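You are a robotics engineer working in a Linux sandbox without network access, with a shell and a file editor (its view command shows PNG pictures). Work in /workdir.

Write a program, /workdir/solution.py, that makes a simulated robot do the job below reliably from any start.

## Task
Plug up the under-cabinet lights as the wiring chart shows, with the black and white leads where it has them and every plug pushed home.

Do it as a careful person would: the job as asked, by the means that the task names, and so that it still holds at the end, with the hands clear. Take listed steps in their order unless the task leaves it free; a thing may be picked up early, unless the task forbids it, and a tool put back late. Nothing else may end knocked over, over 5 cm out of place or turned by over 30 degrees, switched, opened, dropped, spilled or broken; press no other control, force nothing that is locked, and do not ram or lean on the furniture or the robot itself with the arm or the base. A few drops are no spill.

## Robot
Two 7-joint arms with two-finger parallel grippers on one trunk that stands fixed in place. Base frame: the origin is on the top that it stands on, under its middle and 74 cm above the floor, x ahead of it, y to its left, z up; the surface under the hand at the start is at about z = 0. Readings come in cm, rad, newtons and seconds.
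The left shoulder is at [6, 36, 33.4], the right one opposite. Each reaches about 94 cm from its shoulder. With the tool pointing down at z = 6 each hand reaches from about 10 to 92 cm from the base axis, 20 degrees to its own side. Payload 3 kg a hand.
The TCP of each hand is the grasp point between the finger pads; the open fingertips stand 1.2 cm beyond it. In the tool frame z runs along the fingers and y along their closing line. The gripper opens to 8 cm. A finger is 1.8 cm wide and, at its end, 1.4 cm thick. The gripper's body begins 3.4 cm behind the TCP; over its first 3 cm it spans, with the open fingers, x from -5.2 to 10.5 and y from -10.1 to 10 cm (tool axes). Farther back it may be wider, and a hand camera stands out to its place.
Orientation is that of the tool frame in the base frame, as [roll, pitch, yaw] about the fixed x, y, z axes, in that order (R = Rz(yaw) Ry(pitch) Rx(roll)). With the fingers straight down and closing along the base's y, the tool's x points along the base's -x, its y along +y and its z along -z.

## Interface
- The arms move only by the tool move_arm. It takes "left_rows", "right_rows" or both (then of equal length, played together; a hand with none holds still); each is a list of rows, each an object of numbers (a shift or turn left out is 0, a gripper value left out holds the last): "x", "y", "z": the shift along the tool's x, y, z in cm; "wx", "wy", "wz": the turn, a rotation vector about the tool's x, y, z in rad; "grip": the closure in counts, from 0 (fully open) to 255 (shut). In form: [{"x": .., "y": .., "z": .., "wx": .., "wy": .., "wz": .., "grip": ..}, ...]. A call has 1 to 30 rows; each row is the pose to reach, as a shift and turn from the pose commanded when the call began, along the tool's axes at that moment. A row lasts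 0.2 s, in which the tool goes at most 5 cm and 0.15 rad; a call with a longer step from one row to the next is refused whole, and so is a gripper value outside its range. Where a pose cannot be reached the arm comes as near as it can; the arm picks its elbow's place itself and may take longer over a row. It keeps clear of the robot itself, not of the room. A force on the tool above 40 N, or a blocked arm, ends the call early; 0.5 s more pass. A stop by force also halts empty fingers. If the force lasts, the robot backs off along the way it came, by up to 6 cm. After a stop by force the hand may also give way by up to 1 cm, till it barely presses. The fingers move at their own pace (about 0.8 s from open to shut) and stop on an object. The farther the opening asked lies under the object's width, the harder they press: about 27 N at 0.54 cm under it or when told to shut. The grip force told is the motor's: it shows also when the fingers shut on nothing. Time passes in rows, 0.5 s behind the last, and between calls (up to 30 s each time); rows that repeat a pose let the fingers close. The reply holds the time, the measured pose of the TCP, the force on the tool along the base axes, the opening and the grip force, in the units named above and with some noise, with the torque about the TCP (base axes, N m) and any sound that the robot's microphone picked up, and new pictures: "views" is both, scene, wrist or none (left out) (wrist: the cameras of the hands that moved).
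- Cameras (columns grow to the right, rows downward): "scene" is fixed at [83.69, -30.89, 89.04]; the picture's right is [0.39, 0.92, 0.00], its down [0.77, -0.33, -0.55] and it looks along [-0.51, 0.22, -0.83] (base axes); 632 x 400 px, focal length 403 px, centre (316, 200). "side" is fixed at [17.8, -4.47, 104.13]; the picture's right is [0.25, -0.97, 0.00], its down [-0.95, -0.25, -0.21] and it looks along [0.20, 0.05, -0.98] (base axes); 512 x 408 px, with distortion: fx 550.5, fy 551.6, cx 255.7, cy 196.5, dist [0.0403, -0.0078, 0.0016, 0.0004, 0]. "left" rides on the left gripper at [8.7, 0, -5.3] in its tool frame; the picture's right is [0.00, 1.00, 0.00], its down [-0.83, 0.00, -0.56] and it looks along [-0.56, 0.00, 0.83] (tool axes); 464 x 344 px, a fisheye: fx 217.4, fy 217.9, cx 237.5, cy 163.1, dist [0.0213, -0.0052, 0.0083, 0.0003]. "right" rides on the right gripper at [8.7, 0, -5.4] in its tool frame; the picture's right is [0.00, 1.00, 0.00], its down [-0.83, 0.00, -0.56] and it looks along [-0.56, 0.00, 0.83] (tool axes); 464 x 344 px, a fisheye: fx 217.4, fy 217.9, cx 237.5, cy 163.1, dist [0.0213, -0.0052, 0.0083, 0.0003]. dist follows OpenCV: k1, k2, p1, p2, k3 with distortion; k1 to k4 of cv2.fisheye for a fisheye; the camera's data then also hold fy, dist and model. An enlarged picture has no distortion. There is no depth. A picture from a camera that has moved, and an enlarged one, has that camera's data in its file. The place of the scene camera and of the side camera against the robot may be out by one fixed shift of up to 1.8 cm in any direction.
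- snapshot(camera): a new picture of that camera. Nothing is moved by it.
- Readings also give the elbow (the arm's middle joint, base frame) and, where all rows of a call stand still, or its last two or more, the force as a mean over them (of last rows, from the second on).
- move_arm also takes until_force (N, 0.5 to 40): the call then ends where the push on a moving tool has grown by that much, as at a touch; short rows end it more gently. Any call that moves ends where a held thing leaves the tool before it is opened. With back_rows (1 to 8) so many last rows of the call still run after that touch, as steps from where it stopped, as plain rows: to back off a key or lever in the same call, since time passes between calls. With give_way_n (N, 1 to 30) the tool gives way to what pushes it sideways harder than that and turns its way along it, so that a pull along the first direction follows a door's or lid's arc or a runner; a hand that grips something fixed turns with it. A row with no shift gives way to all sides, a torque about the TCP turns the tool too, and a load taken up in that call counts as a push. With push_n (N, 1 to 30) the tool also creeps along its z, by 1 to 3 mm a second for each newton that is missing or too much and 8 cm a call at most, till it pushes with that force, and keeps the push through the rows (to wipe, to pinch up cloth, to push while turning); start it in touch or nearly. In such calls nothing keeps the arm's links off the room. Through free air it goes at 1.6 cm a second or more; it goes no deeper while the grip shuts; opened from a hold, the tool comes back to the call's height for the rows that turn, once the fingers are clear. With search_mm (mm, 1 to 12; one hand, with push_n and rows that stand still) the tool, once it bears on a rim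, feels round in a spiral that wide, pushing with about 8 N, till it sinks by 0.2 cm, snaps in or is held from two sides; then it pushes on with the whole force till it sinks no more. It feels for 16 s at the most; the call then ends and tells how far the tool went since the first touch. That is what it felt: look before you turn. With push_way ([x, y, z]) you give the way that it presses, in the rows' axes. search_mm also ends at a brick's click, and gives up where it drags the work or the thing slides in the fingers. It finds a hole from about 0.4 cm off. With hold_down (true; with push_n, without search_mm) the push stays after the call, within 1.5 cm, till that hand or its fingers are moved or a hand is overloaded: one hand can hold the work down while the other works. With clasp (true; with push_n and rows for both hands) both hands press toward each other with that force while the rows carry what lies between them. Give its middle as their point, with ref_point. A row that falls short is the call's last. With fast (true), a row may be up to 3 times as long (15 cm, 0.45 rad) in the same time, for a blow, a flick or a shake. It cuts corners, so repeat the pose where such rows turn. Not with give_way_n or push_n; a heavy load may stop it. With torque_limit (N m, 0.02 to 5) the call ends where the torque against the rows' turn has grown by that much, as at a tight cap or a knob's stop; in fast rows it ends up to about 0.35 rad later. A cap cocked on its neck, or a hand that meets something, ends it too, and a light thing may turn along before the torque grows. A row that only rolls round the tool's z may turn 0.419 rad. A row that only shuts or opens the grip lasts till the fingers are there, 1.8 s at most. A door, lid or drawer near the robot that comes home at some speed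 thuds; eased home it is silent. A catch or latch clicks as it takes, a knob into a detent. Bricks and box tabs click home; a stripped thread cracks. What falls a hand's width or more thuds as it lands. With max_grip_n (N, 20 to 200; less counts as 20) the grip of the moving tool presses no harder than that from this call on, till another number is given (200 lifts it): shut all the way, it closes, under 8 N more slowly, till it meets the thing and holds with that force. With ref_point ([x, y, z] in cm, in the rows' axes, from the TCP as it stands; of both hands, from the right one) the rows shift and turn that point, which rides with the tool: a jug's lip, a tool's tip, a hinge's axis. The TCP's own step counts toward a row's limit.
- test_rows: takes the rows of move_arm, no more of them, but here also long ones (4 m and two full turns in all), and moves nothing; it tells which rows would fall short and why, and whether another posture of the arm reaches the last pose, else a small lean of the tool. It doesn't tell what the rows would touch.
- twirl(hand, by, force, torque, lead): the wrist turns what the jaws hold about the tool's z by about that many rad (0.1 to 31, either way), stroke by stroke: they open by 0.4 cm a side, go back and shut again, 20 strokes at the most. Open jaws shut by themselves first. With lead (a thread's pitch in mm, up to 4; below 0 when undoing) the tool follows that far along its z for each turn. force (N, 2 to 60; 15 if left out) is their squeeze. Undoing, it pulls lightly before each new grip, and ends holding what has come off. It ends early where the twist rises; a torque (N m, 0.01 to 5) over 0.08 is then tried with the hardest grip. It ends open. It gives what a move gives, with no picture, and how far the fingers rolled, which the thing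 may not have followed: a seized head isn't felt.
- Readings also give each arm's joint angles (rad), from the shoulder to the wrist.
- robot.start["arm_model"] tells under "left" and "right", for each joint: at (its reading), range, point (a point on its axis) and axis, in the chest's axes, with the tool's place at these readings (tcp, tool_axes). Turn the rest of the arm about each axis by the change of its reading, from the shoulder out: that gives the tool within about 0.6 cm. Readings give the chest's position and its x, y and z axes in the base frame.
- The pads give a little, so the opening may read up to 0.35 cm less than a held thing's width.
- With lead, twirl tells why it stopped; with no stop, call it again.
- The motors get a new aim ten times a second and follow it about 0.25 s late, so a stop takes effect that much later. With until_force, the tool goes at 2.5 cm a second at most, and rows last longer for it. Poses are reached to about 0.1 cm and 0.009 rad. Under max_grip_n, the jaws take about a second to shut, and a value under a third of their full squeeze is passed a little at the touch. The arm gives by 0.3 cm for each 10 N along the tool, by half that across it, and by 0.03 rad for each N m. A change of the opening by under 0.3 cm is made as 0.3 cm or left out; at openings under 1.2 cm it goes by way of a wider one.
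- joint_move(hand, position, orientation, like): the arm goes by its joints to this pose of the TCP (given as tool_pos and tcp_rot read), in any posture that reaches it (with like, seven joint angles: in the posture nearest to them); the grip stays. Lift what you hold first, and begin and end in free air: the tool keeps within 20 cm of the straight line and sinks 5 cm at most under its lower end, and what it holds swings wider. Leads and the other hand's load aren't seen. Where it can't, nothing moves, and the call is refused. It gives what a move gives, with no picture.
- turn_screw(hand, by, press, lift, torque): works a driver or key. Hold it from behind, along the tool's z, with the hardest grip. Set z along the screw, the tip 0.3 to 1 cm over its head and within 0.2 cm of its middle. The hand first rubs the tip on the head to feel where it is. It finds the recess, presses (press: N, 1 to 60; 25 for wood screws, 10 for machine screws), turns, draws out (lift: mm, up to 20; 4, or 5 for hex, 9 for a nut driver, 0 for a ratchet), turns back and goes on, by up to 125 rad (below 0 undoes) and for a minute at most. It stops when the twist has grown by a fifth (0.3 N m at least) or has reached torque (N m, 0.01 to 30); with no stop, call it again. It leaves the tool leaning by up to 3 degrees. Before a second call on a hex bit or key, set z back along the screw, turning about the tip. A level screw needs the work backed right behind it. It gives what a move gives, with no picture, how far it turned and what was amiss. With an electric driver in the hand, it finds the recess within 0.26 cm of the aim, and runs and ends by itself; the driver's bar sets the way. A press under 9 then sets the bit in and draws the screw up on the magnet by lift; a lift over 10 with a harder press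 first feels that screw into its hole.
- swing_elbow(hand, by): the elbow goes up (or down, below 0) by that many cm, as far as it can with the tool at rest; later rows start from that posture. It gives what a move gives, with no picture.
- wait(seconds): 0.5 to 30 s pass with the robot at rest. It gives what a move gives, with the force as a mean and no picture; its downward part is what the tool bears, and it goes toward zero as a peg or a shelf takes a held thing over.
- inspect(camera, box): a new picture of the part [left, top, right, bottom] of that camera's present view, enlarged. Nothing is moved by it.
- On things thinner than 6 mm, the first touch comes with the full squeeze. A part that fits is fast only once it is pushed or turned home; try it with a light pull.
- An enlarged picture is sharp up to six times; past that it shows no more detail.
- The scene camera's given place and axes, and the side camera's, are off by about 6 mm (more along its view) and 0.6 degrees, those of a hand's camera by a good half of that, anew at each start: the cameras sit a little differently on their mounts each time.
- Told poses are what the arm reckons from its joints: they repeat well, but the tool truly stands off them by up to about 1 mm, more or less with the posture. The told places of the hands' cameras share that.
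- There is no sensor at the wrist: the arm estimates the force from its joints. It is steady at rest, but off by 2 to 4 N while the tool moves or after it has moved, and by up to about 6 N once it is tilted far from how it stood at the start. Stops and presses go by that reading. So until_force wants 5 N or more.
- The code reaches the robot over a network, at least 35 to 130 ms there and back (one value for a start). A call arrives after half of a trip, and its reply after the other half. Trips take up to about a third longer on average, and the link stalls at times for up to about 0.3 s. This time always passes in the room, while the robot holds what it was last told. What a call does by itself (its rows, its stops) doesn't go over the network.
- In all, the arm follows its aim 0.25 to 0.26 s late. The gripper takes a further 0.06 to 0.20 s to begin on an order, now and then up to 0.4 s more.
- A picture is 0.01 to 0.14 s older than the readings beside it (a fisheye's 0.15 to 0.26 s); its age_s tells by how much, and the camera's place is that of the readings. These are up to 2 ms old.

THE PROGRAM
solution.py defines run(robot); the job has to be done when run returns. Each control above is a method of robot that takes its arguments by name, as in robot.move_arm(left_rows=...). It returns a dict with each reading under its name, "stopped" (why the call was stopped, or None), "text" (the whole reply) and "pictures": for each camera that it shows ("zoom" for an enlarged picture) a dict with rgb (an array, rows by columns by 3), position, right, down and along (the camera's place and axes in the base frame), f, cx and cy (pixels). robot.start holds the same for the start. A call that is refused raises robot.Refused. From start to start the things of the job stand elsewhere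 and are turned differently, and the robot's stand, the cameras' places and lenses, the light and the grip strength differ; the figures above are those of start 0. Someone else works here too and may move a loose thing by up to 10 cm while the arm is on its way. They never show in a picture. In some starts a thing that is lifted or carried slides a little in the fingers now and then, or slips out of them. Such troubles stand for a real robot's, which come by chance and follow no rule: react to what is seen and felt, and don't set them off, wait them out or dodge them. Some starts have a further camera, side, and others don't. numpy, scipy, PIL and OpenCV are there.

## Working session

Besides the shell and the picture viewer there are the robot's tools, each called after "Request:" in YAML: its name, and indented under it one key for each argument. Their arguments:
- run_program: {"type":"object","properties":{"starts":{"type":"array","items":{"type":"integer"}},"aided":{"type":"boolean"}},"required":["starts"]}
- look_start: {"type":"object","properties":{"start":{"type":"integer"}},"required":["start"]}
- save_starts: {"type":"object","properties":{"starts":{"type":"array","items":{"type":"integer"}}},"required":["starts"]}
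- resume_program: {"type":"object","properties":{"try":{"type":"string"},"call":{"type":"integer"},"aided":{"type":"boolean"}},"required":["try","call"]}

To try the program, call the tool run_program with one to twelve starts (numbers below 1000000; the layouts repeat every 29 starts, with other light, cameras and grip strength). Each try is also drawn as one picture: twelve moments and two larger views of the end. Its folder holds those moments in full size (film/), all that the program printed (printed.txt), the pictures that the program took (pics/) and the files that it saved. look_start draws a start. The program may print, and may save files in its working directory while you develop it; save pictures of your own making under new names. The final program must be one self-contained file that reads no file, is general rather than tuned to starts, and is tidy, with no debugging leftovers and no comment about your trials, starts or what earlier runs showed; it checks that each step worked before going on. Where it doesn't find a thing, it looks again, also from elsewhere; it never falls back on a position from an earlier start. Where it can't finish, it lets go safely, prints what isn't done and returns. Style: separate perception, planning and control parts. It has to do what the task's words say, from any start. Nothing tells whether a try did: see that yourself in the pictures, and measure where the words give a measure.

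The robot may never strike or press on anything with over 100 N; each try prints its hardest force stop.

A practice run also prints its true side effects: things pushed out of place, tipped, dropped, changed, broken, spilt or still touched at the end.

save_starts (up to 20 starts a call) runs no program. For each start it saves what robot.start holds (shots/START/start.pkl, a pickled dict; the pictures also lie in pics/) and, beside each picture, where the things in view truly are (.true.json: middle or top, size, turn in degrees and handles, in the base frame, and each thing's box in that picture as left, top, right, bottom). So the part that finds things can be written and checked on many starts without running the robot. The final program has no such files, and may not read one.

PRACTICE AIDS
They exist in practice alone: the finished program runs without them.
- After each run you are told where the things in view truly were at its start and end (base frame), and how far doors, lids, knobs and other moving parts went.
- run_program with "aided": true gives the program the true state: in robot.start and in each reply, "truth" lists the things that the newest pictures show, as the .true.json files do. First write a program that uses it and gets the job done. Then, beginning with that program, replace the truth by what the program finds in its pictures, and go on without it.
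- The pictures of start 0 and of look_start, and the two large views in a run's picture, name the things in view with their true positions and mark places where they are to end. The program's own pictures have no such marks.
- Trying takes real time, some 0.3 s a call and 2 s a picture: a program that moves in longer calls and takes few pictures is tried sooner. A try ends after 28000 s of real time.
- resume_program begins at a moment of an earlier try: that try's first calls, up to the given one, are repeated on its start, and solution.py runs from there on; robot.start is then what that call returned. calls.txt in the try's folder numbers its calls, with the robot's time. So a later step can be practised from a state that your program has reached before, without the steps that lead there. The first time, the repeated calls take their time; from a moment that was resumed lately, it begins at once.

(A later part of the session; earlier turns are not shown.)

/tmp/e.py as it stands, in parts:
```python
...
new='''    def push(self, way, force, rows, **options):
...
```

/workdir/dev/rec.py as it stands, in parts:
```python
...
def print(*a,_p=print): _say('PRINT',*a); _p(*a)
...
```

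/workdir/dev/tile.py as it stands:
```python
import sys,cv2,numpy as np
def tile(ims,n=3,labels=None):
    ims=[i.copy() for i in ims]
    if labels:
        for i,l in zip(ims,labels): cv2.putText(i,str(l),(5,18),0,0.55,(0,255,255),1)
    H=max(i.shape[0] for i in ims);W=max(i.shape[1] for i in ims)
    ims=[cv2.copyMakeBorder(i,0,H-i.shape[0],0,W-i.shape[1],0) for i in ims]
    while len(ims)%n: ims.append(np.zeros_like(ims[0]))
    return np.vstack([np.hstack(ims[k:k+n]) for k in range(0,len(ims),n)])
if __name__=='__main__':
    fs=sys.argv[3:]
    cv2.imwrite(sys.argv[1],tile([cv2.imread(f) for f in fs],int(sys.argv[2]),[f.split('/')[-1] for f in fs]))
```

View /workdir/dev/t.png

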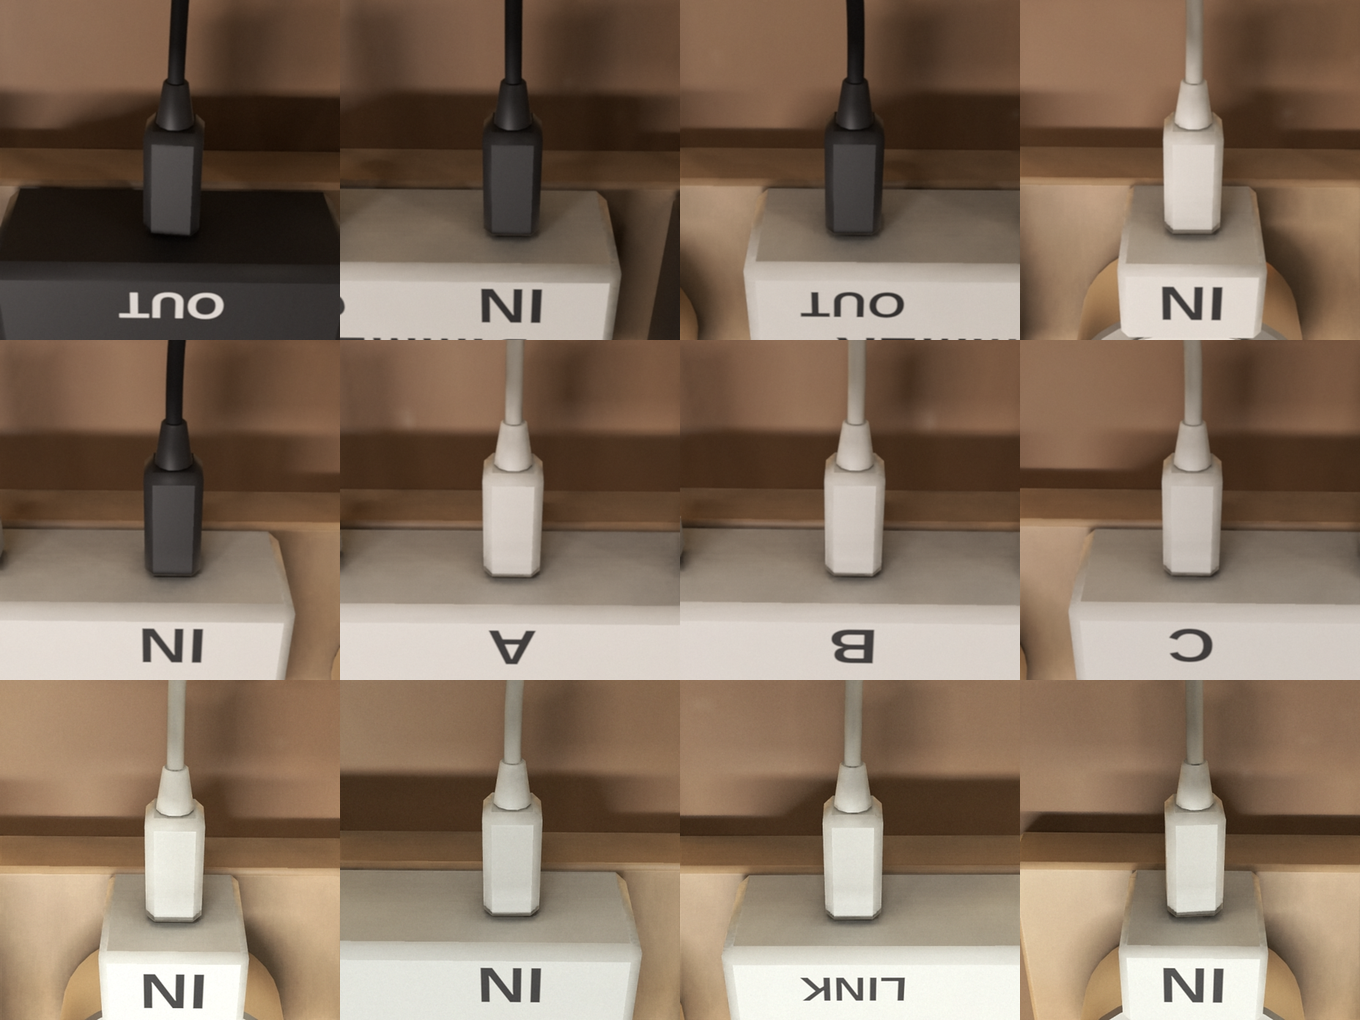

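Request:
run_program:
  starts: [199,200,201,202,203,204,205,206,207,208,209,210]

```text
start 199: the program ran to its end; ended at 751 s after 357 calls; force stops 0; side effects: none; picture: runs/043_start199/film.png
truly, at the start (base frame, cm): black lead middle [23.0, 55.3, 0.3]; black plug middle [34.2, 52.3, 0.7], turned -123.0 degrees; black plug middle [30.5, 46.4, 0.7], turned -123.0 degrees; black lead middle [28.4, 37.0, 0.3]; black plug middle [39.9, 38.8, 0.7], turned -98.0 degrees; black plug middle [38.9, 31.9, 0.7], turned -98.0 degrees; white lead middle [32.2, 24.6, 0.3]; white plug middle [43.7, 26.4, 0.7], turned -98.0 degrees; white plug middle [42.7, 19.5, 0.7], turned -98.0 degrees; white lead middle [28.5, 13.6, 0.3]; white plug middle [39.9, 11.3, 0.7], turned -119.0 degrees; white plug middle [36.5, 5.2, 0.7], turned -119.0 degrees; white lead middle [21.1, 0.4, 0.3]; white plug middle [32.5, -2.0, 0.7], turned -120.0 degrees; white plug middle [29.0, -8.1, 0.7], turned -120.0 degrees; white lead middle [20.9, -15.8, 0.3]
truly, at the end (base frame, cm): black lead middle [36.2, 47.5, 1.7]; black plug middle [47.0, 51.5, 3.5], turned -90.0 degrees; black plug middle [47.1, 43.0, 3.5], turned -90.0 degrees; black lead middle [36.6, 29.9, 1.7]; black plug middle [47.0, 38.0, 3.5], turned -90.0 degrees; black plug middle [47.1, 21.7, 3.5], turned -90.0 degrees; white lead middle [36.4, 23.4, 1.6]; white plug middle [47.0, 30.0, 3.5], turned -90.0 degrees; white plug middle [47.1, 16.9, 3.5], turned -90.0 degrees; white lead middle [36.4, 5.7, 1.6]; white plug middle [47.1, 12.1, 3.5], turned -90.0 degrees; white plug middle [47.1, -1.0, 3.5], turned -90.0 degrees; white lead middle [36.8, -0.5, 1.8]; white plug middle [47.1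, 7.3, 3.5], turned -90.0 degrees; white plug middle [47.1, -9.5, 3.5], turned -89.0 degrees; white lead middle [36.2, -21.5, 1.7]
Every plug is home.

start 200: the program ran to its end; ended at 740 s after 358 calls; force stops 0; side effects: none; picture: runs/043_start200/film.png
truly, at the start (base frame, cm): black lead middle [25.8, 46.2, 0.3]; black plug middle [37.1, 43.3, 0.7], turned -122.0 degrees; black plug middle [33.4, 37.3, 0.7], turned -122.0 degrees; black lead middle [24.6, 22.9, 0.3]; black plug middle [34.4, 29.3, 0.7], turned -74.0 degrees; black plug middle [36.3, 22.6, 0.7], turned -74.0 degrees; white lead middle [31.8, 16.9, 0.3]; white plug middle [43.1, 21.5, 0.7], turned -97.0 degrees; white plug middle [42.2, 14.5, 0.7], turned -97.0 degrees; white lead middle [31.0, 3.4, 0.3]; white plug middle [41.6, 8.1, 0.7], turned -84.0 degrees; white plug middle [42.3, 1.1, 0.7], turned -84.0 degrees; white lead middle [21.3, -7.2, 0.3]; white plug middle [32.8, -6.1, 0.7], turned -102.0 degrees; white plug middle [31.4, -13.0, 0.7], turned -102.0 degrees; white lead middle [32.3, -24.9, 0.3]
truly, at the end (base frame, cm): black lead middle [36.2, 42.5, 1.6]; black plug middle [47.1, 46.5, 3.5], turned -90.0 degrees; black plug middle [47.1, 38.0, 3.5], turned -90.0 degrees; black lead middle [36.6, 24.9, 1.6]; black plug middle [47.1, 33.0, 3.5], turned -90.0 degrees; black plug middle [47.1, 16.7, 3.5], turned -90.0 degrees; white lead middle [36.7, 16.7, 1.6]; white plug middle [47.1, 25.0, 3.5], turned -90.0 degrees; white plug middle [47.1, 11.9, 3.5], turned -90.0 degrees; white lead middle [36.4, 0.7, 1.6]; white plug middle [47.1, 7.1, 3.5], turned -90.0 degrees; white plug middle [47.1, -6.0, 3.5], turned -90.0 degrees; white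 lead middle [36.7, -6.3, 1.7]; white plug middle [47.1, 2.3, 3.5], turned -90.0 degrees; white plug middle [47.1, -14.5, 3.5], turned -90.0 degrees; white lead middle [36.2, -26.7, 1.7]
Every plug is home.

start 201: the program ran to its end; ended at 775 s after 375 calls; force stops 0; side effects: none; picture: runs/043_start201/film.png
truly, at the start (base frame, cm): black lead middle [24.2, 40.2, 0.3]; black plug middle [35.3, 43.7, 0.7], turned -90.0 degrees; black plug middle [35.3, 36.7, 0.7], turned -90.0 degrees; black lead middle [26.3, 15.8, 0.3]; black plug middle [35.0, 24.0, 0.7], turned -57.0 degrees; black plug middle [37.2, 17.7, 0.7], turned -67.0 degrees; white lead middle [32.7, 7.6, 0.3]; white plug middle [43.7, 11.4, 0.7], turned -88.0 degrees; white plug middle [43.8, 4.3, 0.7], turned -91.0 degrees; white lead middle [28.4, -4.2, 0.3]; white plug middle [39.9, -2.2, 0.7], turned -98.0 degrees; white plug middle [38.9, -9.2, 0.7], turned -98.0 degrees; white lead middle [33.0, -17.7, 0.3]; white plug middle [44.0, -13.9, 0.7], turned -88.0 degrees; white plug middle [44.2, -20.9, 0.7], turned -88.0 degrees; white lead middle [28.2, -33.8, 0.3]
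truly, at the end (base frame, cm): black lead middle [36.2, 37.5, 1.7]; black plug middle [47.1, 41.5, 3.5], turned -90.0 degrees; black plug middle [47.1, 33.0, 3.5], turned -90.0 degrees; black lead middle [36.7, 19.8, 1.8]; black plug middle [47.1, 28.0, 3.5], turned -90.0 degrees; black plug middle [47.1, 11.7, 3.5], turned -90.0 degrees; white lead middle [36.4, 13.5, 1.6]; white plug middle [47.1, 20.0, 3.5], turned -90.0 degrees; white plug middle [47.1, 6.9, 3.5], turned -90.0 degrees; white lead middle [36.4, -4.3, 1.6]; white plug middle [47.1, 2.1, 3.5], turned -90.0 degrees; white plug middle [47.1, -11.0, 3.5], turned -90.0 degrees; white lead middle [36.7, -11.2, 1.7]; white plug middle [47.1, -2.7, 3.5], turned -90.0 degrees; white plug middle [47.1, -19.5, 3.5], turned -90.0 degrees; white lead middle [36.2, -31.5, 1.7]
Every plug is home.

start 202: the program ran to its end; ended at 657 s after 319 calls; force stops 0; side effects: none; picture: runs/043_start202/film.png
truly, at the start (base frame, cm): black lead middle [24.4, 41.1, 0.3]; black plug middle [35.8, 43.2, 0.7], turned -97.0 degrees; black plug middle [34.9, 36.2, 0.7], turned -97.0 degrees; black lead middle [18.4, 12.7, 0.3]; black plug middle [29.4, 16.4, 0.7], turned -89.0 degrees; black plug middle [29.5, 9.4, 0.7], turned -89.0 degrees; white lead middle [32.4, 7.4, 0.3]; white plug middle [43.0, 12.2, 0.7], turned -83.0 degrees; white plug middle [43.8, 5.2, 0.7], turned -83.0 degrees; white lead middle [28.2, -6.0, 0.3]; white plug middle [39.5, -3.1, 0.7], turned -93.0 degrees; white plug middle [39.1, -10.1, 0.7], turned -93.0 degrees; white lead middle [25.6, -22.3, 0.3]; white plug middle [34.9, -15.2, 0.7], turned -70.0 degrees; white plug middle [37.2, -21.8, 0.7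], turned -70.0 degrees; white lead middle [29.1, -32.1, 0.3]
truly, at the end (base frame, cm): black lead middle [36.2, 37.5, 1.8]; black plug middle [47.0, 41.5, 3.5], turned -91.0 degrees; black plug middle [47.1, 33.0, 3.5], turned -90.0 degrees; black lead middle [36.6, 20.0, 1.7]; black plug middle [47.1, 28.0, 3.5], turned -90.0 degrees; black plug middle [47.1, 11.7, 3.5], turned -90.0 degrees; white lead middle [36.4, 13.4, 1.7]; white plug middle [47.1, 20.0, 3.5], turned -90.0 degrees; white plug middle [47.0, 6.9, 3.5], turned -91.0 degrees; white lead middle [36.4, -4.6, 1.6]; white plug middle [47.1, 2.1, 3.5], turned -90.0 degrees; white plug middle [47.1, -11.0, 3.5], turned -90.0 degrees; white lead middle [36.7, -11.2, 1.8]; white plug middle [47.1, -2.7, 3.5], turned -90.0 degrees; white plug middle [47.1, -19.5, 3.5], turned -90.0 degrees; white lead middle [36.2, -32.0, 1.7]
Every plug is home.

start 203: the program ran to its end; ended at 702 s after 337 calls; force stops 0; side effects: none; picture: runs/043_start203/film.png
truly, at the start (base frame, cm): black lead middle [18.3, 21.7, 0.3]; black plug middle [28.5, 27.3, 0.7], turned -79.0 degrees; black plug middle [29.8, 20.4, 0.7], turned -79.0 degrees; black lead middle [24.9, 7.6, 0.3]; black plug middle [34.4, 14.3, 0.7], turned -73.0 degrees; black plug middle [36.5, 7.6, 0.7], turned -73.0 degrees; white lead middle [32.6, 6.9, 0.3]; white plug middle [43.9, 5.1, 0.7], turned -116.0 degrees; white plug middle [40.8, -1.2, 0.7], turned -116.0 degrees; white lead middle [29.7, -18.8, 0.3]; white plug middle [40.2, -13.6, 0.7], turned -81.0 degrees; white plug middle [41.2, -20.6, 0.7], turned -81.0 degrees; white lead middle [32.5, -30.7, 0.3]; white plug middle [43.4, -26.6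, 0.7], turned -87.0 degrees; white plug middle [43.7, -33.6, 0.7], turned -87.0 degrees; white lead middle [29.3, -46.1, 0.3]
truly, at the end (base frame, cm): black lead middle [36.2, 27.0, 1.7]; black plug middle [47.1, 31.5, 3.5], turned -90.0 degrees; black plug middle [47.1, 23.0, 3.5], turned -90.0 degrees; black lead middle [36.6, 9.9, 1.7]; black plug middle [47.1, 18.0, 3.5], turned -90.0 degrees; black plug middle [47.1, 1.7, 3.5], turned -90.0 degrees; white lead middle [36.4, 3.4, 1.7]; white plug middle [47.1, 10.0, 3.5], turned -90.0 degrees; white plug middle [47.1, -3.1, 3.5], turned -90.0 degrees; white lead middle [36.4, -14.6, 1.7]; white plug middle [47.1, -7.9, 3.5], turned -90.0 degrees; white plug middle [47.1, -21.0, 3.5], turned -90.0 degrees; white lead middle [36.6, -21.0, 1.8]; white plug middle [47.1, -12.7, 3.5], turned -90.0 degrees; white plug middle [47.1, -29.5, 3.5], turned -90.0 degrees; white lead middle [36.2, -42.0, 1.8]
Every plug is home.

start 204: the program ran to its end; ended at 932 s after 455 calls; force stops 0; side effects: none; picture: runs/043_start204/film.png
truly, at the start (base frame, cm): black lead middle [25.9, 27.6, 0.3]; black plug middle [36.8, 31.2, 0.7], turned -89.0 degrees; black plug middle [37.1, 24.3, 0.7], turned -94.0 degrees; black lead middle [31.9, 26.7, 0.4]; black plug middle [43.5, 29.9, 0.7], turned -90.0 degrees; black plug middle [42.3, 22.8, 0.7], turned -88.0 degrees; white lead middle [28.3, 4.8, 0.3]; white plug middle [37.1, 12.3, 0.7], turned -67.0 degrees; white plug middle [39.9, 5.9, 0.7], turned -67.0 degrees; white lead middle [31.4, -5.3, 0.3]; white plug middle [42.9, -4.1, 0.7], turned -101.0 degrees; white plug middle [41.6, -11.0, 0.7], turned -101.0 degrees; white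 lead middle [32.8, -19.5, 0.3]; white plug middle [43.7, -15.9, 0.7], turned -87.0 degrees; white plug middle [44.0, -22.9, 0.7], turned -91.0 degrees; white lead middle [31.4, -25.3, 0.3]
truly, at the end (base frame, cm): black lead middle [36.2, 36.6, 1.6]; black plug middle [47.0, 41.5, 3.5], turned -90.0 degrees; black plug middle [47.0, 33.0, 3.5], turned -88.0 degrees; black lead middle [36.6, 20.0, 1.6]; black plug middle [47.1, 28.0, 3.5], turned -90.0 degrees; black plug middle [47.0, 11.7, 3.5], turned -90.0 degrees; white lead middle [36.4, 13.3, 1.6]; white plug middle [47.1, 20.0, 3.5], turned -90.0 degrees; white plug middle [47.1, 6.9, 3.5], turned -90.0 degrees; white lead middle [36.4, -4.6, 1.6]; white plug middle [47.1, 2.1, 3.5], turned -90.0 degrees; white plug middle [47.1, -11.0, 3.5], turned -90.0 degrees; white lead middle [37.6, -13.0, 1.7]; white plug middle [47.1, -2.7, 3.5], turned -90.0 degrees; white plug middle [47.1, -19.5, 3.5], turned -90.0 degrees; white lead middle [38.1, -27.5, 1.7]
The plug for DIMMER OUT needs another try: the plug isn't where it lay
The plug for DIMMER OUT needs another try: the fingers don't hold the cord: they are 0.00 cm apart
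The plug for DIMMER OUT needs another try: the fingers don't hold the cord: they are 0.00 cm apart
The plug for DIMMER OUT needs another try: stopped in row 2 (left hand): the force on the tool changed by as much as was asked; the commanded pose now lies on the row's line, as far along as the tool got
The plug for DIMMER OUT needs another try: the hand fell short
Every plug is home.

start 205: the program ran to its end; ended at 664 s after 319 calls; force stops 0; side effects: none; picture: runs/043_start205/film.png
truly, at the start (base frame, cm): black lead middle [17.1, 18.2, 0.3]; black plug middle [27.8, 22.6, 0.7], turned -85.0 degrees; black plug middle [28.4, 15.7, 0.7], turned -85.0 degrees; black lead middle [33.0, 9.4, 0.3]; black plug middle [39.7, 18.7, 0.7], turned -56.0 degrees; black plug middle [44.1, 13.3, 0.7], turned -54.0 degrees; white lead middle [32.6, 4.8, 0.3]; white plug middle [43.8, 1.7, 0.7], turned -123.0 degrees; white plug middle [40.0, -4.2, 0.7], turned -123.0 degrees; white lead middle [31.9, -12.6, 0.3]; white plug middle [43.2, -10.1, 0.7], turned -95.0 degrees; white plug middle [42.6, -17.1, 0.7], turned -95.0 degrees; white lead middle [27.0, -31.1, 0.3]; white plug middle [36.8, -25.0, 0.7], turned -75.0 degrees; white plug middle [38.6, -31.7, 0.7], turned -75.0 degrees; white lead middle [24.6, -50.0, 0.3]
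truly, at the end (base frame, cm): black lead middle [36.2, 28.0, 1.6]; black plug middle [47.1, 31.5, 3.5], turned -90.0 degrees; black plug middle [47.1, 23.0, 3.5], turned -90.0 degrees; black lead middle [37.2, 9.6, 1.7]; black plug middle [47.1, 18.0, 3.5], turned -90.0 degrees; black plug middle [47.1, 1.7, 3.5], turned -90.0 degrees; white lead middle [37.4, 1.8, 1.4]; white plug middle [47.1, 10.0, 3.5], turned -90.0 degrees; white plug middle [47.1, -3.1, 3.5], turned -90.0 degrees; white lead middle [36.4, -14.6, 1.6]; white plug middle [47.1, -7.9, 3.5], turned -90.0 degrees; white plug middle [47.1, -21.0, 3.5], turned -90.0 degrees; white lead middle [36.7, -21.2, 1.7]; white plug middle [47.1, -12.7, 3.5], turned -90.0 degrees; white plug middle [47.1, -29.5, 3.5], turned -90.0 degrees; white lead middle [36.2, -42.1, 1.6]
Every plug is home.

start 206: the program ran to its end; ended at 733 s after 359 calls; force stops 0; side effects: none; picture: runs/043_start206/film.png
truly, at the start (base frame, cm): black lead middle [25.8, 45.7, 0.3]; black plug middle [37.5, 44.6, 0.7], turned -114.0 degrees; black plug middle [34.6, 38.2, 0.7], turned -114.0 degrees; black lead middle [31.4, 26.1, 0.3]; black plug middle [41.8, 31.1, 0.7], turned -82.0 degrees; black plug middle [42.8, 24.2, 0.7], turned -82.0 degrees; white lead middle [28.3, 10.1, 0.3]; white plug middle [39.6, 13.9, 0.7], turned -87.0 degrees; white plug middle [39.1, 6.9, 0.7], turned -90.0 degrees; white lead middle [24.3, 2.1, 0.4]; white plug middle [36.0, 2.6, 0.7], turned -101.0 degrees; white plug middle [34.0, -3.9, 0.7], turned -108.0 degrees; white lead middle [21.8, -15.9, 0.3]; white plug middle [31.9, -10.2, 0.7], turned -78.0 degrees; white plug middle [33.3, -17.1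, 0.7], turned -78.0 degrees; white lead middle [29.9, -32.1, 0.3]
truly, at the end (base frame, cm): black lead middle [36.2, 36.8, 1.7]; black plug middle [47.1, 41.5, 3.5], turned -90.0 degrees; black plug middle [47.1, 33.0, 3.5], turned -90.0 degrees; black lead middle [36.6, 19.7, 1.7]; black plug middle [47.1, 28.0, 3.5], turned -90.0 degrees; black plug middle [47.1, 11.7, 3.5], turned -90.0 degrees; white lead middle [36.4, 13.4, 1.6]; white plug middle [47.1, 20.0, 3.5], turned -90.0 degrees; white plug middle [47.1, 6.9, 3.5], turned -90.0 degrees; white lead middle [36.4, -4.2, 1.6]; white plug middle [47.1, 2.1, 3.5], turned -90.0 degrees; white plug middle [47.1, -11.0, 3.5], turned -90.0 degrees; white lead middle [36.7, -11.5, 1.8]; white plug middle [47.1, -2.7, 3.5], turned -90.0 degrees; white plug middle [47.1, -19.5, 3.5], turned -90.0 degrees; white lead middle [36.2, -31.5, 1.7]
Every plug is home.

start 207: the program ran to its end; ended at 718 s after 353 calls; force stops 0; side effects: none; picture: runs/043_start207/film.png
truly, at the start (base frame, cm): black lead middle [28.8, 43.9, 0.3]; black plug middle [40.4, 42.6, 0.7], turned -114.0 degrees; black plug middle [37.5, 36.2, 0.7], turned -114.0 degrees; black lead middle [25.6, 31.1, 0.3]; black plug middle [36.9, 28.4, 0.7], turned -121.0 degrees; black plug middle [33.3, 22.4, 0.7], turned -121.0 degrees; white lead middle [31.5, 13.4, 0.3]; white plug middle [42.6, 16.9, 0.7], turned -90.0 degrees; white plug middle [42.6, 9.9, 0.7], turned -90.0 degrees; white lead middle [31.7, -10.1, 0.4]; white plug middle [41.1, -3.1, 0.7], turned -70.0 degrees; white plug middle [43.1, -9.7, 0.7], turned -75.0 degrees; white lead middle [31.8, -18.8, 0.3]; white plug middle [43.1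, -16.1, 0.7], turned -94.0 degrees; white plug middle [42.5, -23.1, 0.7], turned -95.0 degrees; white lead middle [28.7, -36.1, 0.3]
truly, at the end (base frame, cm): black lead middle [36.2, 37.0, 1.7]; black plug middle [47.1, 41.5, 3.5], turned -90.0 degrees; black plug middle [47.1, 33.0, 3.5], turned -90.0 degrees; black lead middle [36.6, 20.0, 1.7]; black plug middle [47.1, 28.0, 3.5], turned -90.0 degrees; black plug middle [47.1, 11.7, 3.5], turned -90.0 degrees; white lead middle [36.4, 13.6, 1.7]; white plug middle [47.1, 20.0, 3.5], turned -90.0 degrees; white plug middle [47.1, 6.9, 3.5], turned -90.0 degrees; white lead middle [36.4, -4.8, 1.6]; white plug middle [47.1, 2.1, 3.5], turned -90.0 degrees; white plug middle [47.1, -11.0, 3.5], turned -90.0 degrees; white lead middle [36.7, -10.8, 1.6]; white plug middle [47.1, -2.7, 3.5], turned -90.0 degrees; white plug middle [47.1, -19.5, 3.5], turned -90.0 degrees; white lead middle [36.2, -31.5, 1.7]
Every plug is home.

start 208: the program ran to its end; ended at 711 s after 344 calls; force stops 0; side effects: none; picture: runs/043_start208/film.png
truly, at the start (base frame, cm): black lead middle [25.0, 42.2, 0.3]; black plug middle [35.9, 38.3, 0.7], turned -127.0 degrees; black plug middle [31.7, 32.7, 0.7], turned -127.0 degrees; black lead middle [32.5, 11.1, 0.3]; black plug middle [42.6, 16.9, 0.7], turned -77.0 degrees; black plug middle [44.0, 10.0, 0.7], turned -80.0 degrees; white lead middle [24.1, 6.2, 0.4]; white plug middle [34.8, 11.5, 0.7], turned -79.0 degrees; white plug middle [35.2, 4.7, 0.7], turned -77.0 degrees; white lead middle [28.9, 1.2, 0.3]; white plug middle [39.9, -0.1, 0.7], turned -117.0 degrees; white plug middle [37.9, -6.9, 0.7], turned -121.0 degrees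; white lead middle [23.9, -21.0, 0.3]; white plug middle [31.6, -12.2, 0.7], turned -59.0 degrees; white plug middle [35.2, -18.2, 0.7], turned -59.0 degrees; white lead middle [32.7, -34.2, 0.3]
truly, at the end (base frame, cm): black lead middle [36.2, 37.6, 1.6]; black plug middle [47.0, 41.5, 3.5], turned -90.0 degrees; black plug middle [47.0, 33.0, 3.4], turned -90.0 degrees; black lead middle [36.6, 19.9, 1.6]; black plug middle [47.1, 28.0, 3.5], turned -90.0 degrees; black plug middle [47.1, 11.7, 3.5], turned -90.0 degrees; white lead middle [36.4, 13.6, 1.7]; white plug middle [47.1, 20.0, 3.5], turned -90.0 degrees; white plug middle [47.1, 6.9, 3.5], turned -90.0 degrees; white lead middle [36.4, -4.6, 1.6]; white plug middle [47.1, 2.1, 3.5], turned -90.0 degrees; white plug middle [47.1, -11.0, 3.4], turned -90.0 degrees; white lead middle [36.7, -11.2, 1.7]; white plug middle [47.1, -2.7, 3.5], turned -90.0 degrees; white plug middle [47.1, -19.5, 3.5], turned -90.0 degrees; white lead middle [36.2, -31.5, 1.7]
Every plug is home.

start 209: the program ran to its end; ended at 729 s after 358 calls; force stops 0; side effects: none; picture: runs/043_start209/film.png
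truly, at the start (base frame, cm): black lead middle [28.5, 42.4, 0.3]; black plug middle [39.8, 44.8, 0.7], turned -96.0 degrees; black plug middle [39.1, 37.8, 0.7], turned -96.0 degrees; black lead middle [31.2, 28.1, 0.3]; black plug middle [41.9, 32.8, 0.7], turned -84.0 degrees; black plug middle [42.6, 25.8, 0.7], turned -84.0 degrees; white lead middle [25.4, 16.9, 0.3]; white plug middle [37.0, 15.7, 0.7], turned -114.0 degrees; white plug middle [34.2, 9.3, 0.7], turned -114.0 degrees; white lead middle [24.5, 2.0, 0.3]; white plug middle [35.7, 5.1, 0.7], turned -92.0 degrees; white plug middle [35.4, -1.9, 0.7], turned -92.0 degrees; white lead middle [32.0, -6.0, 0.3]; white plug middle [44.1, -5.3, 0.7], turned -114.0 degrees; white plug middle [41.2, -11.6, 0.7], turned -114.0 degrees; white lead middle [27.8, -30.3, 0.3]
truly, at the end (base frame, cm): black lead middle [36.2, 42.4, 1.7]; black plug middle [47.1, 46.5, 3.5], turned -90.0 degrees; black plug middle [47.1, 38.0, 3.5], turned -89.0 degrees; black lead middle [36.6, 24.9, 1.6]; black plug middle [47.1, 33.0, 3.5], turned -90.0 degrees; black plug middle [47.1, 16.7, 3.5], turned -90.0 degrees; white lead middle [36.4, 18.5, 1.7]; white plug middle [47.1, 25.0, 3.5], turned -89.0 degrees; white plug middle [47.1, 11.9, 3.5], turned -89.0 degrees; white lead middle [36.4, 0.6, 1.6]; white plug middle [47.1, 7.1, 3.5], turned -89.0 degrees; white plug middle [47.1, -6.0, 3.5], turned -90.0 degrees; white lead middle [36.8, -7.0, 1.8]; white plug middle [47.1, 2.3, 3.5], turned -90.0 degrees; white plug middle [47.1, -14.5, 3.5], turned -90.0 degrees; white lead middle [36.2, -26.6, 1.7]
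Every plug is home.

start 210: the program ran to its end; ended at 723 s after 355 calls; force stops 0; side effects: none; picture: runs/043_start210/film.png
truly, at the start (base frame, cm): black lead middle [31.6, 44.6, 0.3]; black plug middle [42.4, 48.7, 0.7], turned -87.0 degrees; black plug middle [42.8, 41.7, 0.7], turned -87.0 degrees; black lead middle [30.1, 23.2, 0.3]; black plug middle [38.7, 31.1, 0.7], turned -65.0 degrees; black plug middle [41.6, 24.7, 0.7], turned -65.0 degrees; white lead middle [27.9, 12.3, 0.4]; white plug middle [38.2, 17.6, 0.7], turned -80.0 degrees; white plug middle [39.5, 10.7, 0.7], turned -80.0 degrees; white lead middle [26.4, 4.1, 0.3]; white plug middle [38.0, 4.8, 0.7], turned -104.0 degrees; white plug middle [36.3, -2.0, 0.7], turned -104.0 degrees; white lead middle [23.2, -12.9, 0.3]; white plug middle [34.1, -8.8, 0.7], turned -87.0 degrees; white plug middle [34.5, -15.7, 0.7], turned -87.0 degrees; white lead middle [27.2, -21.8, 0.3]
truly, at the end (base frame, cm): black lead middle [36.2, 42.0, 1.6]; black plug middle [47.1, 46.5, 3.5], turned -90.0 degrees; black plug middle [47.1, 38.0, 3.5], turned -90.0 degrees; black lead middle [36.6, 24.9, 1.6]; black plug middle [47.1, 33.0, 3.5], turned -90.0 degrees; black plug middle [47.1, 16.7, 3.5], turned -90.0 degrees; white lead middle [36.4, 18.3, 1.7]; white plug middle [47.1, 25.0, 3.5], turned -90.0 degrees; white plug middle [47.1, 11.9, 3.5], turned -90.0 degrees; white lead middle [36.4, 0.7, 1.6]; white plug middle [47.1, 7.1, 3.5], turned -90.0 degrees; white plug middle [47.1, -6.0, 3.5], turned -90.0 degrees; white lead middle [36.7, -6.2, 1.7]; white plug middle [47.1, 2.3, 3.5], turned -90.0 degrees; white plug middle [47.1, -14.5, 3.5],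 turned -90.0 degrees; white lead middle [36.2, -27.0, 1.7]
Every plug is home.
```

```bash
cd /workdir && cat > dev/v_last.py <<'EOF'
import glob,sys
from PIL import Image, ImageDraw
runs=sorted(d for p in sys.argv[1:] for d in glob.glob(f'/workdir/runs/{p}_*'))
W=Image.new('RGB',(8*170,-(-2*len(runs)//8)*200))
for k,run in enumerate(runs):
    for j,f in enumerate(sorted(glob.glob(run+'/pics/*_zoom.png'))[-2:]):
        im=Image.open(f).convert('RGB'); w,h=im.size
        im=im.crop((int(.18*w),int(.2*h),int(.86*w),h)).resize((170,200),Image.LANCZOS)
        ImageDraw.Draw(im).text((3,3),run[-3:],fill='yellow')
        i=2*k+j; W.paste(im,((i%8)*170,(i//8)*200))
W.save('/workdir/dev/t.png')
EOF
python3 dev/v_last.py 042 043; cmp solution.py dev/sol_final.py && echo same
```

```text
same
```

View /workdir/dev/t.png

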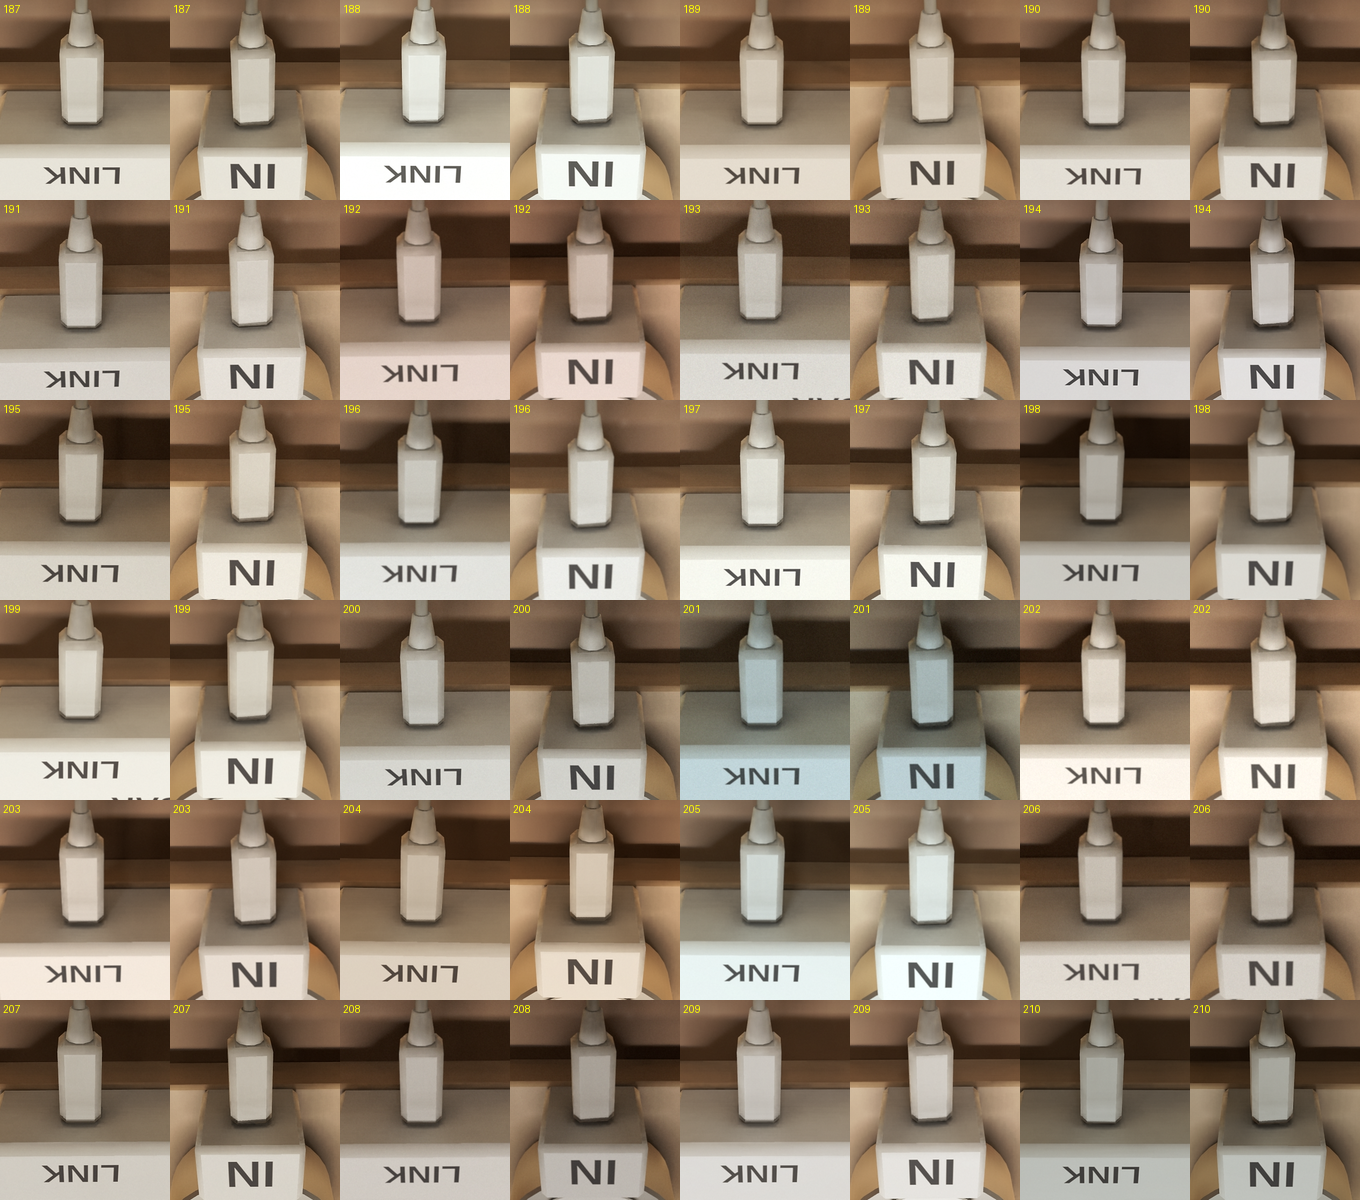

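```bash
cd /workdir; head -5 runs/043_start204/calls.txt | cut -c1-200; wc -l runs/043_start204/calls.txt; ls runs/043_start204/pics | wc -l; cat dev/rec.py; cat dev/load.py
```

```text
1 1.3 s move_arm
2 2.4 s move_arm
3 5.3 s move_arm
4 9.2 s move_arm
5 12.1 s move_arm
455 runs/043_start204/calls.txt
262


# ---- development recorder (not part of the final program) ----
import pickle as _pk, time as _tm, traceback as _tb
_LOG=[]; _TXT=[]
def _plain(x):
    if isinstance(x,(View,Pose,Plug,Lead,Rail,Grasp,Step,Wire)): return ('@',type(x).__name__,{k:_plain(v) for k,v in vars(x).items()})
    if isinstance(x,(list,tuple)): return [_plain(v) for v in x]
    if isinstance(x,dict): return {k:_plain(v) for k,v in x.items()}
    if isinstance(x,(Scene,TableMap,Hand,Job)): return None
    return x
def _say(*a): _TXT.append(' '.join(str(np.round(v,2)) if isinstance(v,(np.ndarray,float)) else str(v) for v in a))
_N=[0]
def _wrap(name):
    f=globals()[name]
    def g(*a,**k):
        pa=_plain(a); r=f(*a,**k); _LOG.append((name,_N[0],pa,_plain(r)))
        if name=='next_step' and r: _say('== call',_N[0],'step',SOCKETS[r.socket],r.plug.colour,r.grasp.side,r.plug.pose.position[:2],'yaw',round(np.degrees(r.plug.pose.yaw)),'clash',float(r.grasp.clash),'pitch',r.grasp.pitch,'cost',float(r.cost),*(('DRAG',r.grasp.along,r.grasp.skew,(r.aside.position-r.grasp.tool.position)[:2]) if r.aside else ()))
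        if name=='next_step' and not r: _say('== call',_N[0],'NO STEP')
        if name=='read_chart': _say('chart',r and ' '.join('%s%d-%d'%(x.colour[0],*x.sockets) for x in r))
        if name=='plan_roll' and r: _say('roll',r)
        if name=='find_leads': _say('leads',a[1][0].colour,np.array([l.cost for l in r]).round(0),[len(l.cord)/2 for l in r])
        if name in('find_resting_plug','find_held_plug'):
            g0=a[1].pose if name=='find_resting_plug' else a[1]
            d=r and g0.inverse().then(r)
            _say(_N[0],name[5:],*((d.position,np.degrees(Rotation.from_matrix(d.axes).as_rotvec()).round(1)) if r else ['NONE']))
        if name=='meeting_point': _say('mouth',r,r-a[1])
        if name=='find_socket' and r is None: _say('socket NONE')
        return r
    globals()[name]=g
for _n in ('find_mount','find_resting_plug','find_held_plug','find_socket','meeting_point','next_step','find_leads','find_rail','read_chart','plan_roll'): _wrap(_n)
_tm_init=TableMap.__init__
def _tmi(self,views,low,high,cell):
    _LOG.append(('table',_N[0],_plain((views,low,high,cell)),None)); _tm_init(self,views,low,high,cell)
TableMap.__init__=_tmi
class _Robot:
    def __init__(s,r): s._r=r; s.start=r.start; s.Refused=r.Refused
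    def __getattr__(s,n):
        def g(**k):
            rep=getattr(s._r,n)(**k); _N[0]+=1
            if n!='inspect':
                side=k.get('hand') or ('left' if 'left_rows' in k else 'right')
                if n=='joint_move': _say('  call',_N[0],'unwind',side,rep[side+'_joint angles'],rep[side+'_tool_pos'],rep['time'])
                _LOG.append(('call',_N[0],k,{a:b for a,b in rep.items() if a not in('pictures','text')}))
                if rep.get('stopped') or rep.get('heard') or 'push_n' in k: _say('  call',_N[0],side,'stopped:',str(rep.get('stopped')).split(': ',1)[-1][:70],'heard:',rep.get('heard'),rep[side+'_tool_pos'],'F',rep[side+'_contact_force'],'gap',rep[side+'_finger_gap'],*[(b) for a,b in rep.items() if 'went since' in a])
            elif rep.get('truth'): _LOG.append(('truth',_N[0],None,rep['truth']))
            return rep
        return g
_run=run
def print(*a,_p=print): _say('PRINT',*a); _p(*a)
def run(robot):
    try: _run(_Robot(robot))
    except Exception: print(_tb.format_exc())
    open('log.txt','w').write('\n'.join(_TXT)+'\n'); _pk.dump(_LOG,open('log.pkl','wb'))
import sys,pickle,glob,time,os
sys.path.insert(0,'/workdir/dev')
from tile import tile
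def _src(n): return ''.join(open(f).read() for f in sorted(glob.glob('/workdir/src/p*.py'))[:n])
exec(compile(_src(int(os.environ.get('NP',99))),'all','exec'))
np.set_printoptions(suppress=True,linewidth=200,precision=2)
def told(x):
    p=x['pic']; tool=Pose(x['p'],x['R'])
    return tool.inverse().then(Pose(p['position'],Rotation.from_matrix(np.array([p['right'],p['down'],p['along']]).T).as_matrix()))
def mkview(p,cam): return View(p['rgb'],cam,p['f'],np.array([p['cx'],p['cy']])-0.5)
def survey(s):
    f=glob.glob(f'/workdir/runs/01[012]_start{s}/out.pkl')[0]
    o=pickle.load(open(f,'rb')); V={}
    for side in ('left','right'):
        xs=[x for x in o if x['side']==side]
        ms=[told(x) for x in xs]
        m=Pose(np.mean([a.position for a in ms],0),Rotation.from_matrix([a.axes for a in ms]).mean().as_matrix())
        x=[x for x in xs if x['tag']=='finger'][0]
        m2=find_mount(mkview(x['pic'],m),x['gap'])
        if m2 is None: print('no mount',s,side); m2=m
        for x in xs: V.setdefault((x['tag'],side),[]).append(mkview(x['pic'],Pose(x['p'],x['R']).then(m2)))
    truth={}
    for x in o:
        for t in x['truth'] or []: truth[(t['name'],)+tuple(t['centre'])]=t
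    V['truth']=list(truth.values())
    return V
def bgr(v): return np.ascontiguousarray(np.clip(v.rgb,0,255).astype(np.uint8)[...,::-1])
def show(im): return np.ascontiguousarray(im.transpose(1,0,2)[::-1,::-1])
def draw_leads(table,leads,extra=()):
    im=bgr(table.view); P=lambda p: np.round(table.view.project(p)).astype(np.int32)
    cols=[(0,0,255),(0,255,0),(255,0,0),(0,255,255),(255,0,255),(255,255,0),(0,128,255)]
    for p in extra: cv2.circle(im,tuple(P(p.pose.position).tolist()),2,(0,0,0),-1)
    for l,c in zip(leads,cols):
        cv2.polylines(im,[P(l.cord)],False,c,1)
        for p in l.plugs: cv2.polylines(im,[P(p.pose.apply([[-1.4,.65,0],[1.4,.65,0],[2.4,0,0],[1.4,-.65,0],[-1.4,-.65,0]]))],True,c,1)
    return show(im)
def unplain(x):
    if isinstance(x,tuple) and x and x[0]=='@': return globals()[x[1]](**{k:unplain(v) for k,v in x[2].items()})
    if isinstance(x,list): return [unplain(v) for v in x]
    if isinstance(x,dict): return {k:unplain(v) for k,v in x.items()}
    return x
def getlog(run):
    d=glob.glob(f'/workdir/runs/{run}*')[0]
    L=[(n,c,unplain(a),unplain(r)) for n,c,a,r in pickle.load(open(d+'/log.pkl','rb'))]
    return [(n,c,[a[0],a[2],a[3]] if n=='find_held_plug' and len(a)==4 else a,r) for n,c,a,r in L]
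SH={'left':np.array([6,36,33.4]),'right':np.array([6,-36,33.4])}
WIRES=[Wire("black", (0, 1)), Wire("black", (2, 4)), Wire("white", (3, 5)), Wire("white", (6, 8)),Wire("white", (7, 9)), Wire("white", (10, 11))]
def draw_plan(table,sc,steps):
    im=bgr(table.view); P=lambda p: np.round(table.view.project(np.asarray(p)*[1,1,0])).astype(np.int32)
    for p in sc.fixed[::3]:
        if not sc.rail.covers(p): cv2.circle(im,tuple(P(p).tolist()),1,(0,0,255) if p[2]>5 else (0,200,255),-1)
    for l in sc.leads: cv2.polylines(im,[P(sc.cords[l.plugs[0]])],False,(255,255,0),1)
    for st in steps:
        for tool,col in ((st.grasp.tool,(0,255,0)),(st.aside,(255,0,255))):
            if tool is None: continue
            for lo,hi,h,b in hand_boxes(st.grasp.gap)[[0,2,3,4]]:
                cv2.polylines(im,[P(tool.apply([[lo,-h,b],[lo,h,b],[hi,h,b],[hi,-h,b]]))],True,col,1)
    return show(im)
```

```bash
cd /workdir && python3 - <<'EOF'
import json,glob,numpy as np
for f in sorted(glob.glob('runs/043_start204/pics/*_zoom.json')):
    j=json.load(open(f))
    p=j.get('position')
    print(f.split('/')[-1][:3], np.round(p,0).astype(int).tolist(), end=' | ')
EOF
echo; cat runs/043_start204/printed.txt | cut -c1-150
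```

```text
009 [24, 22, 30] | 014 [24, -22, 30] | 018 [22, 22, 30] | 019 [22, 22, 30] | 023 [22, -22, 30] | 024 [22, -22, 30] | 026 [28, 0, 42] | 027 [28, 0, 42] | 030 [29, 0, 62] | 031 [29, 0, 62] | 032 [29, 0, 62] | 035 [33, -9, 16] | 043 [29, -11, 12] | 045 [35, -11, 10] | 059 [29, 0, 62] | 060 [29, 0, 62] | 061 [29, 0, 62] | 064 [35, -2, 16] | 072 [29, 2, 12] | 074 [35, 2, 10] | 087 [29, 0, 62] | 088 [29, 0, 62] | 089 [29, 0, 62] | 092 [32, -29, 16] | 099 [30, -36, 12] | 102 [35, -36, 10] | 114 [29, 0, 62] | 115 [29, 0, 62] | 116 [29, 0, 62] | 120 [36, -23, 16] | 127 [29, -27, 13] | 129 [35, -28, 10] | 141 [29, 0, 62] | 142 [29, 0, 62] | 143 [29, 0, 62] | 147 [32, 3, 16] | 153 [29, 7, 12] | 156 [35, 7, 9] | 167 [29, 0, 62] | 168 [29, 0, 62] | 169 [29, 0, 62] | 173 [35, -17, 16] | 180 [29, -3, 12] | 182 [35, -3, 10] | 193 [29, 0, 62] | 194 [29, 0, 62] | 195 [29, 0, 62] | 199 [36, -25, 16] | 205 [29, -20, 13] | 208 [35, -19, 10] | 219 [29, 0, 62] | 220 [29, 0, 62] | 221 [29, 0, 62] | 224 [29, 31, 16] | 231 [29, 41, 12] | 233 [35, 41, 10] | 244 [29, 0, 62] | 245 [29, 0, 62] | 246 [29, 0, 62] | 248 [28, 10, 16] | 255 [29, 20, 12] | 257 [35, 20, 10] | 268 [29, 0, 62] | 269 [29, 0, 62] | 270 [29, 0, 62] | 272 [29, 28, 16] | 286 [29, 0, 62] | 287 [29, 0, 62] | 288 [29, 0, 62] | 292 [33, 23, 16] | 305 [29, 0, 62] | 306 [29, 0, 62] | 307 [29, 0, 62] | 311 [28, 25, 16] | 317 [29, 12, 12] | 319 [35, 12, 9] | 330 [29, 0, 62] | 331 [29, 0, 62] | 332 [29, 0, 62] | 334 [28, 32, 17] | 341 [29, 33, 12] | 343 [35, 33, 10] | 353 [29, 0, 62] | 354 [29, 0, 62] | 355 [29, 0, 62] | 359 [39, 32, 16] | 363 [29, 0, 62] | 364 [29, 0, 62] | 365 [29, 0, 62] | 368 [39, 32, 16] | 378 [29, 0, 62] | 379 [29, 0, 62] | 380 [29, 0, 62] | 383 [40, 31, 16] | 392 [29, 0, 62] | 393 [29, 0, 62] | 394 [29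, 0, 62] | 398 [38, 33, 16] | 406 [29, 0, 62] | 407 [29, 0, 62] | 408 [29, 0, 62] | 415 [29, 0, 62] | 416 [29, 0, 62] | 417 [29, 0, 62] | 422 [48, 46, 16] | 435 [29, 0, 62] | 436 [29, 0, 62] | 437 [29, 0, 62] | 442 [31, 24, 16] | 455 [29, 0, 62] | 456 [29, 0, 62] | 457 [29, 0, 62] | 462 [29, 19, 16] | 468 [29, 28, 12] | 470 [35, 28, 10] | 480 [38, 42, 16] | 482 [38, 33, 16] | 484 [38, 28, 16] | 486 [38, 20, 16] | 489 [38, 12, 16] | 491 [38, 7, 16] | 493 [38, 2, 16] | 497 [38, -3, 16] | 499 [38, -11, 16] | 501 [38, -20, 16] | 503 [39, -28, 16] | 505 [38, -36, 16] | 
The plug for DIMMER OUT needs another try: the plug isn't where it lay
The plug for DIMMER OUT needs another try: the fingers don't hold the cord: they are 0.00 cm apart
The plug for DIMMER OUT needs another try: the fingers don't hold the cord: they are 0.00 cm apart
The plug for DIMMER OUT needs another try: stopped in row 2 (left hand): the force on the tool changed by as much as was asked; the commanded pose now
The plug for DIMMER OUT needs another try: the hand fell short
Every plug is home.
```

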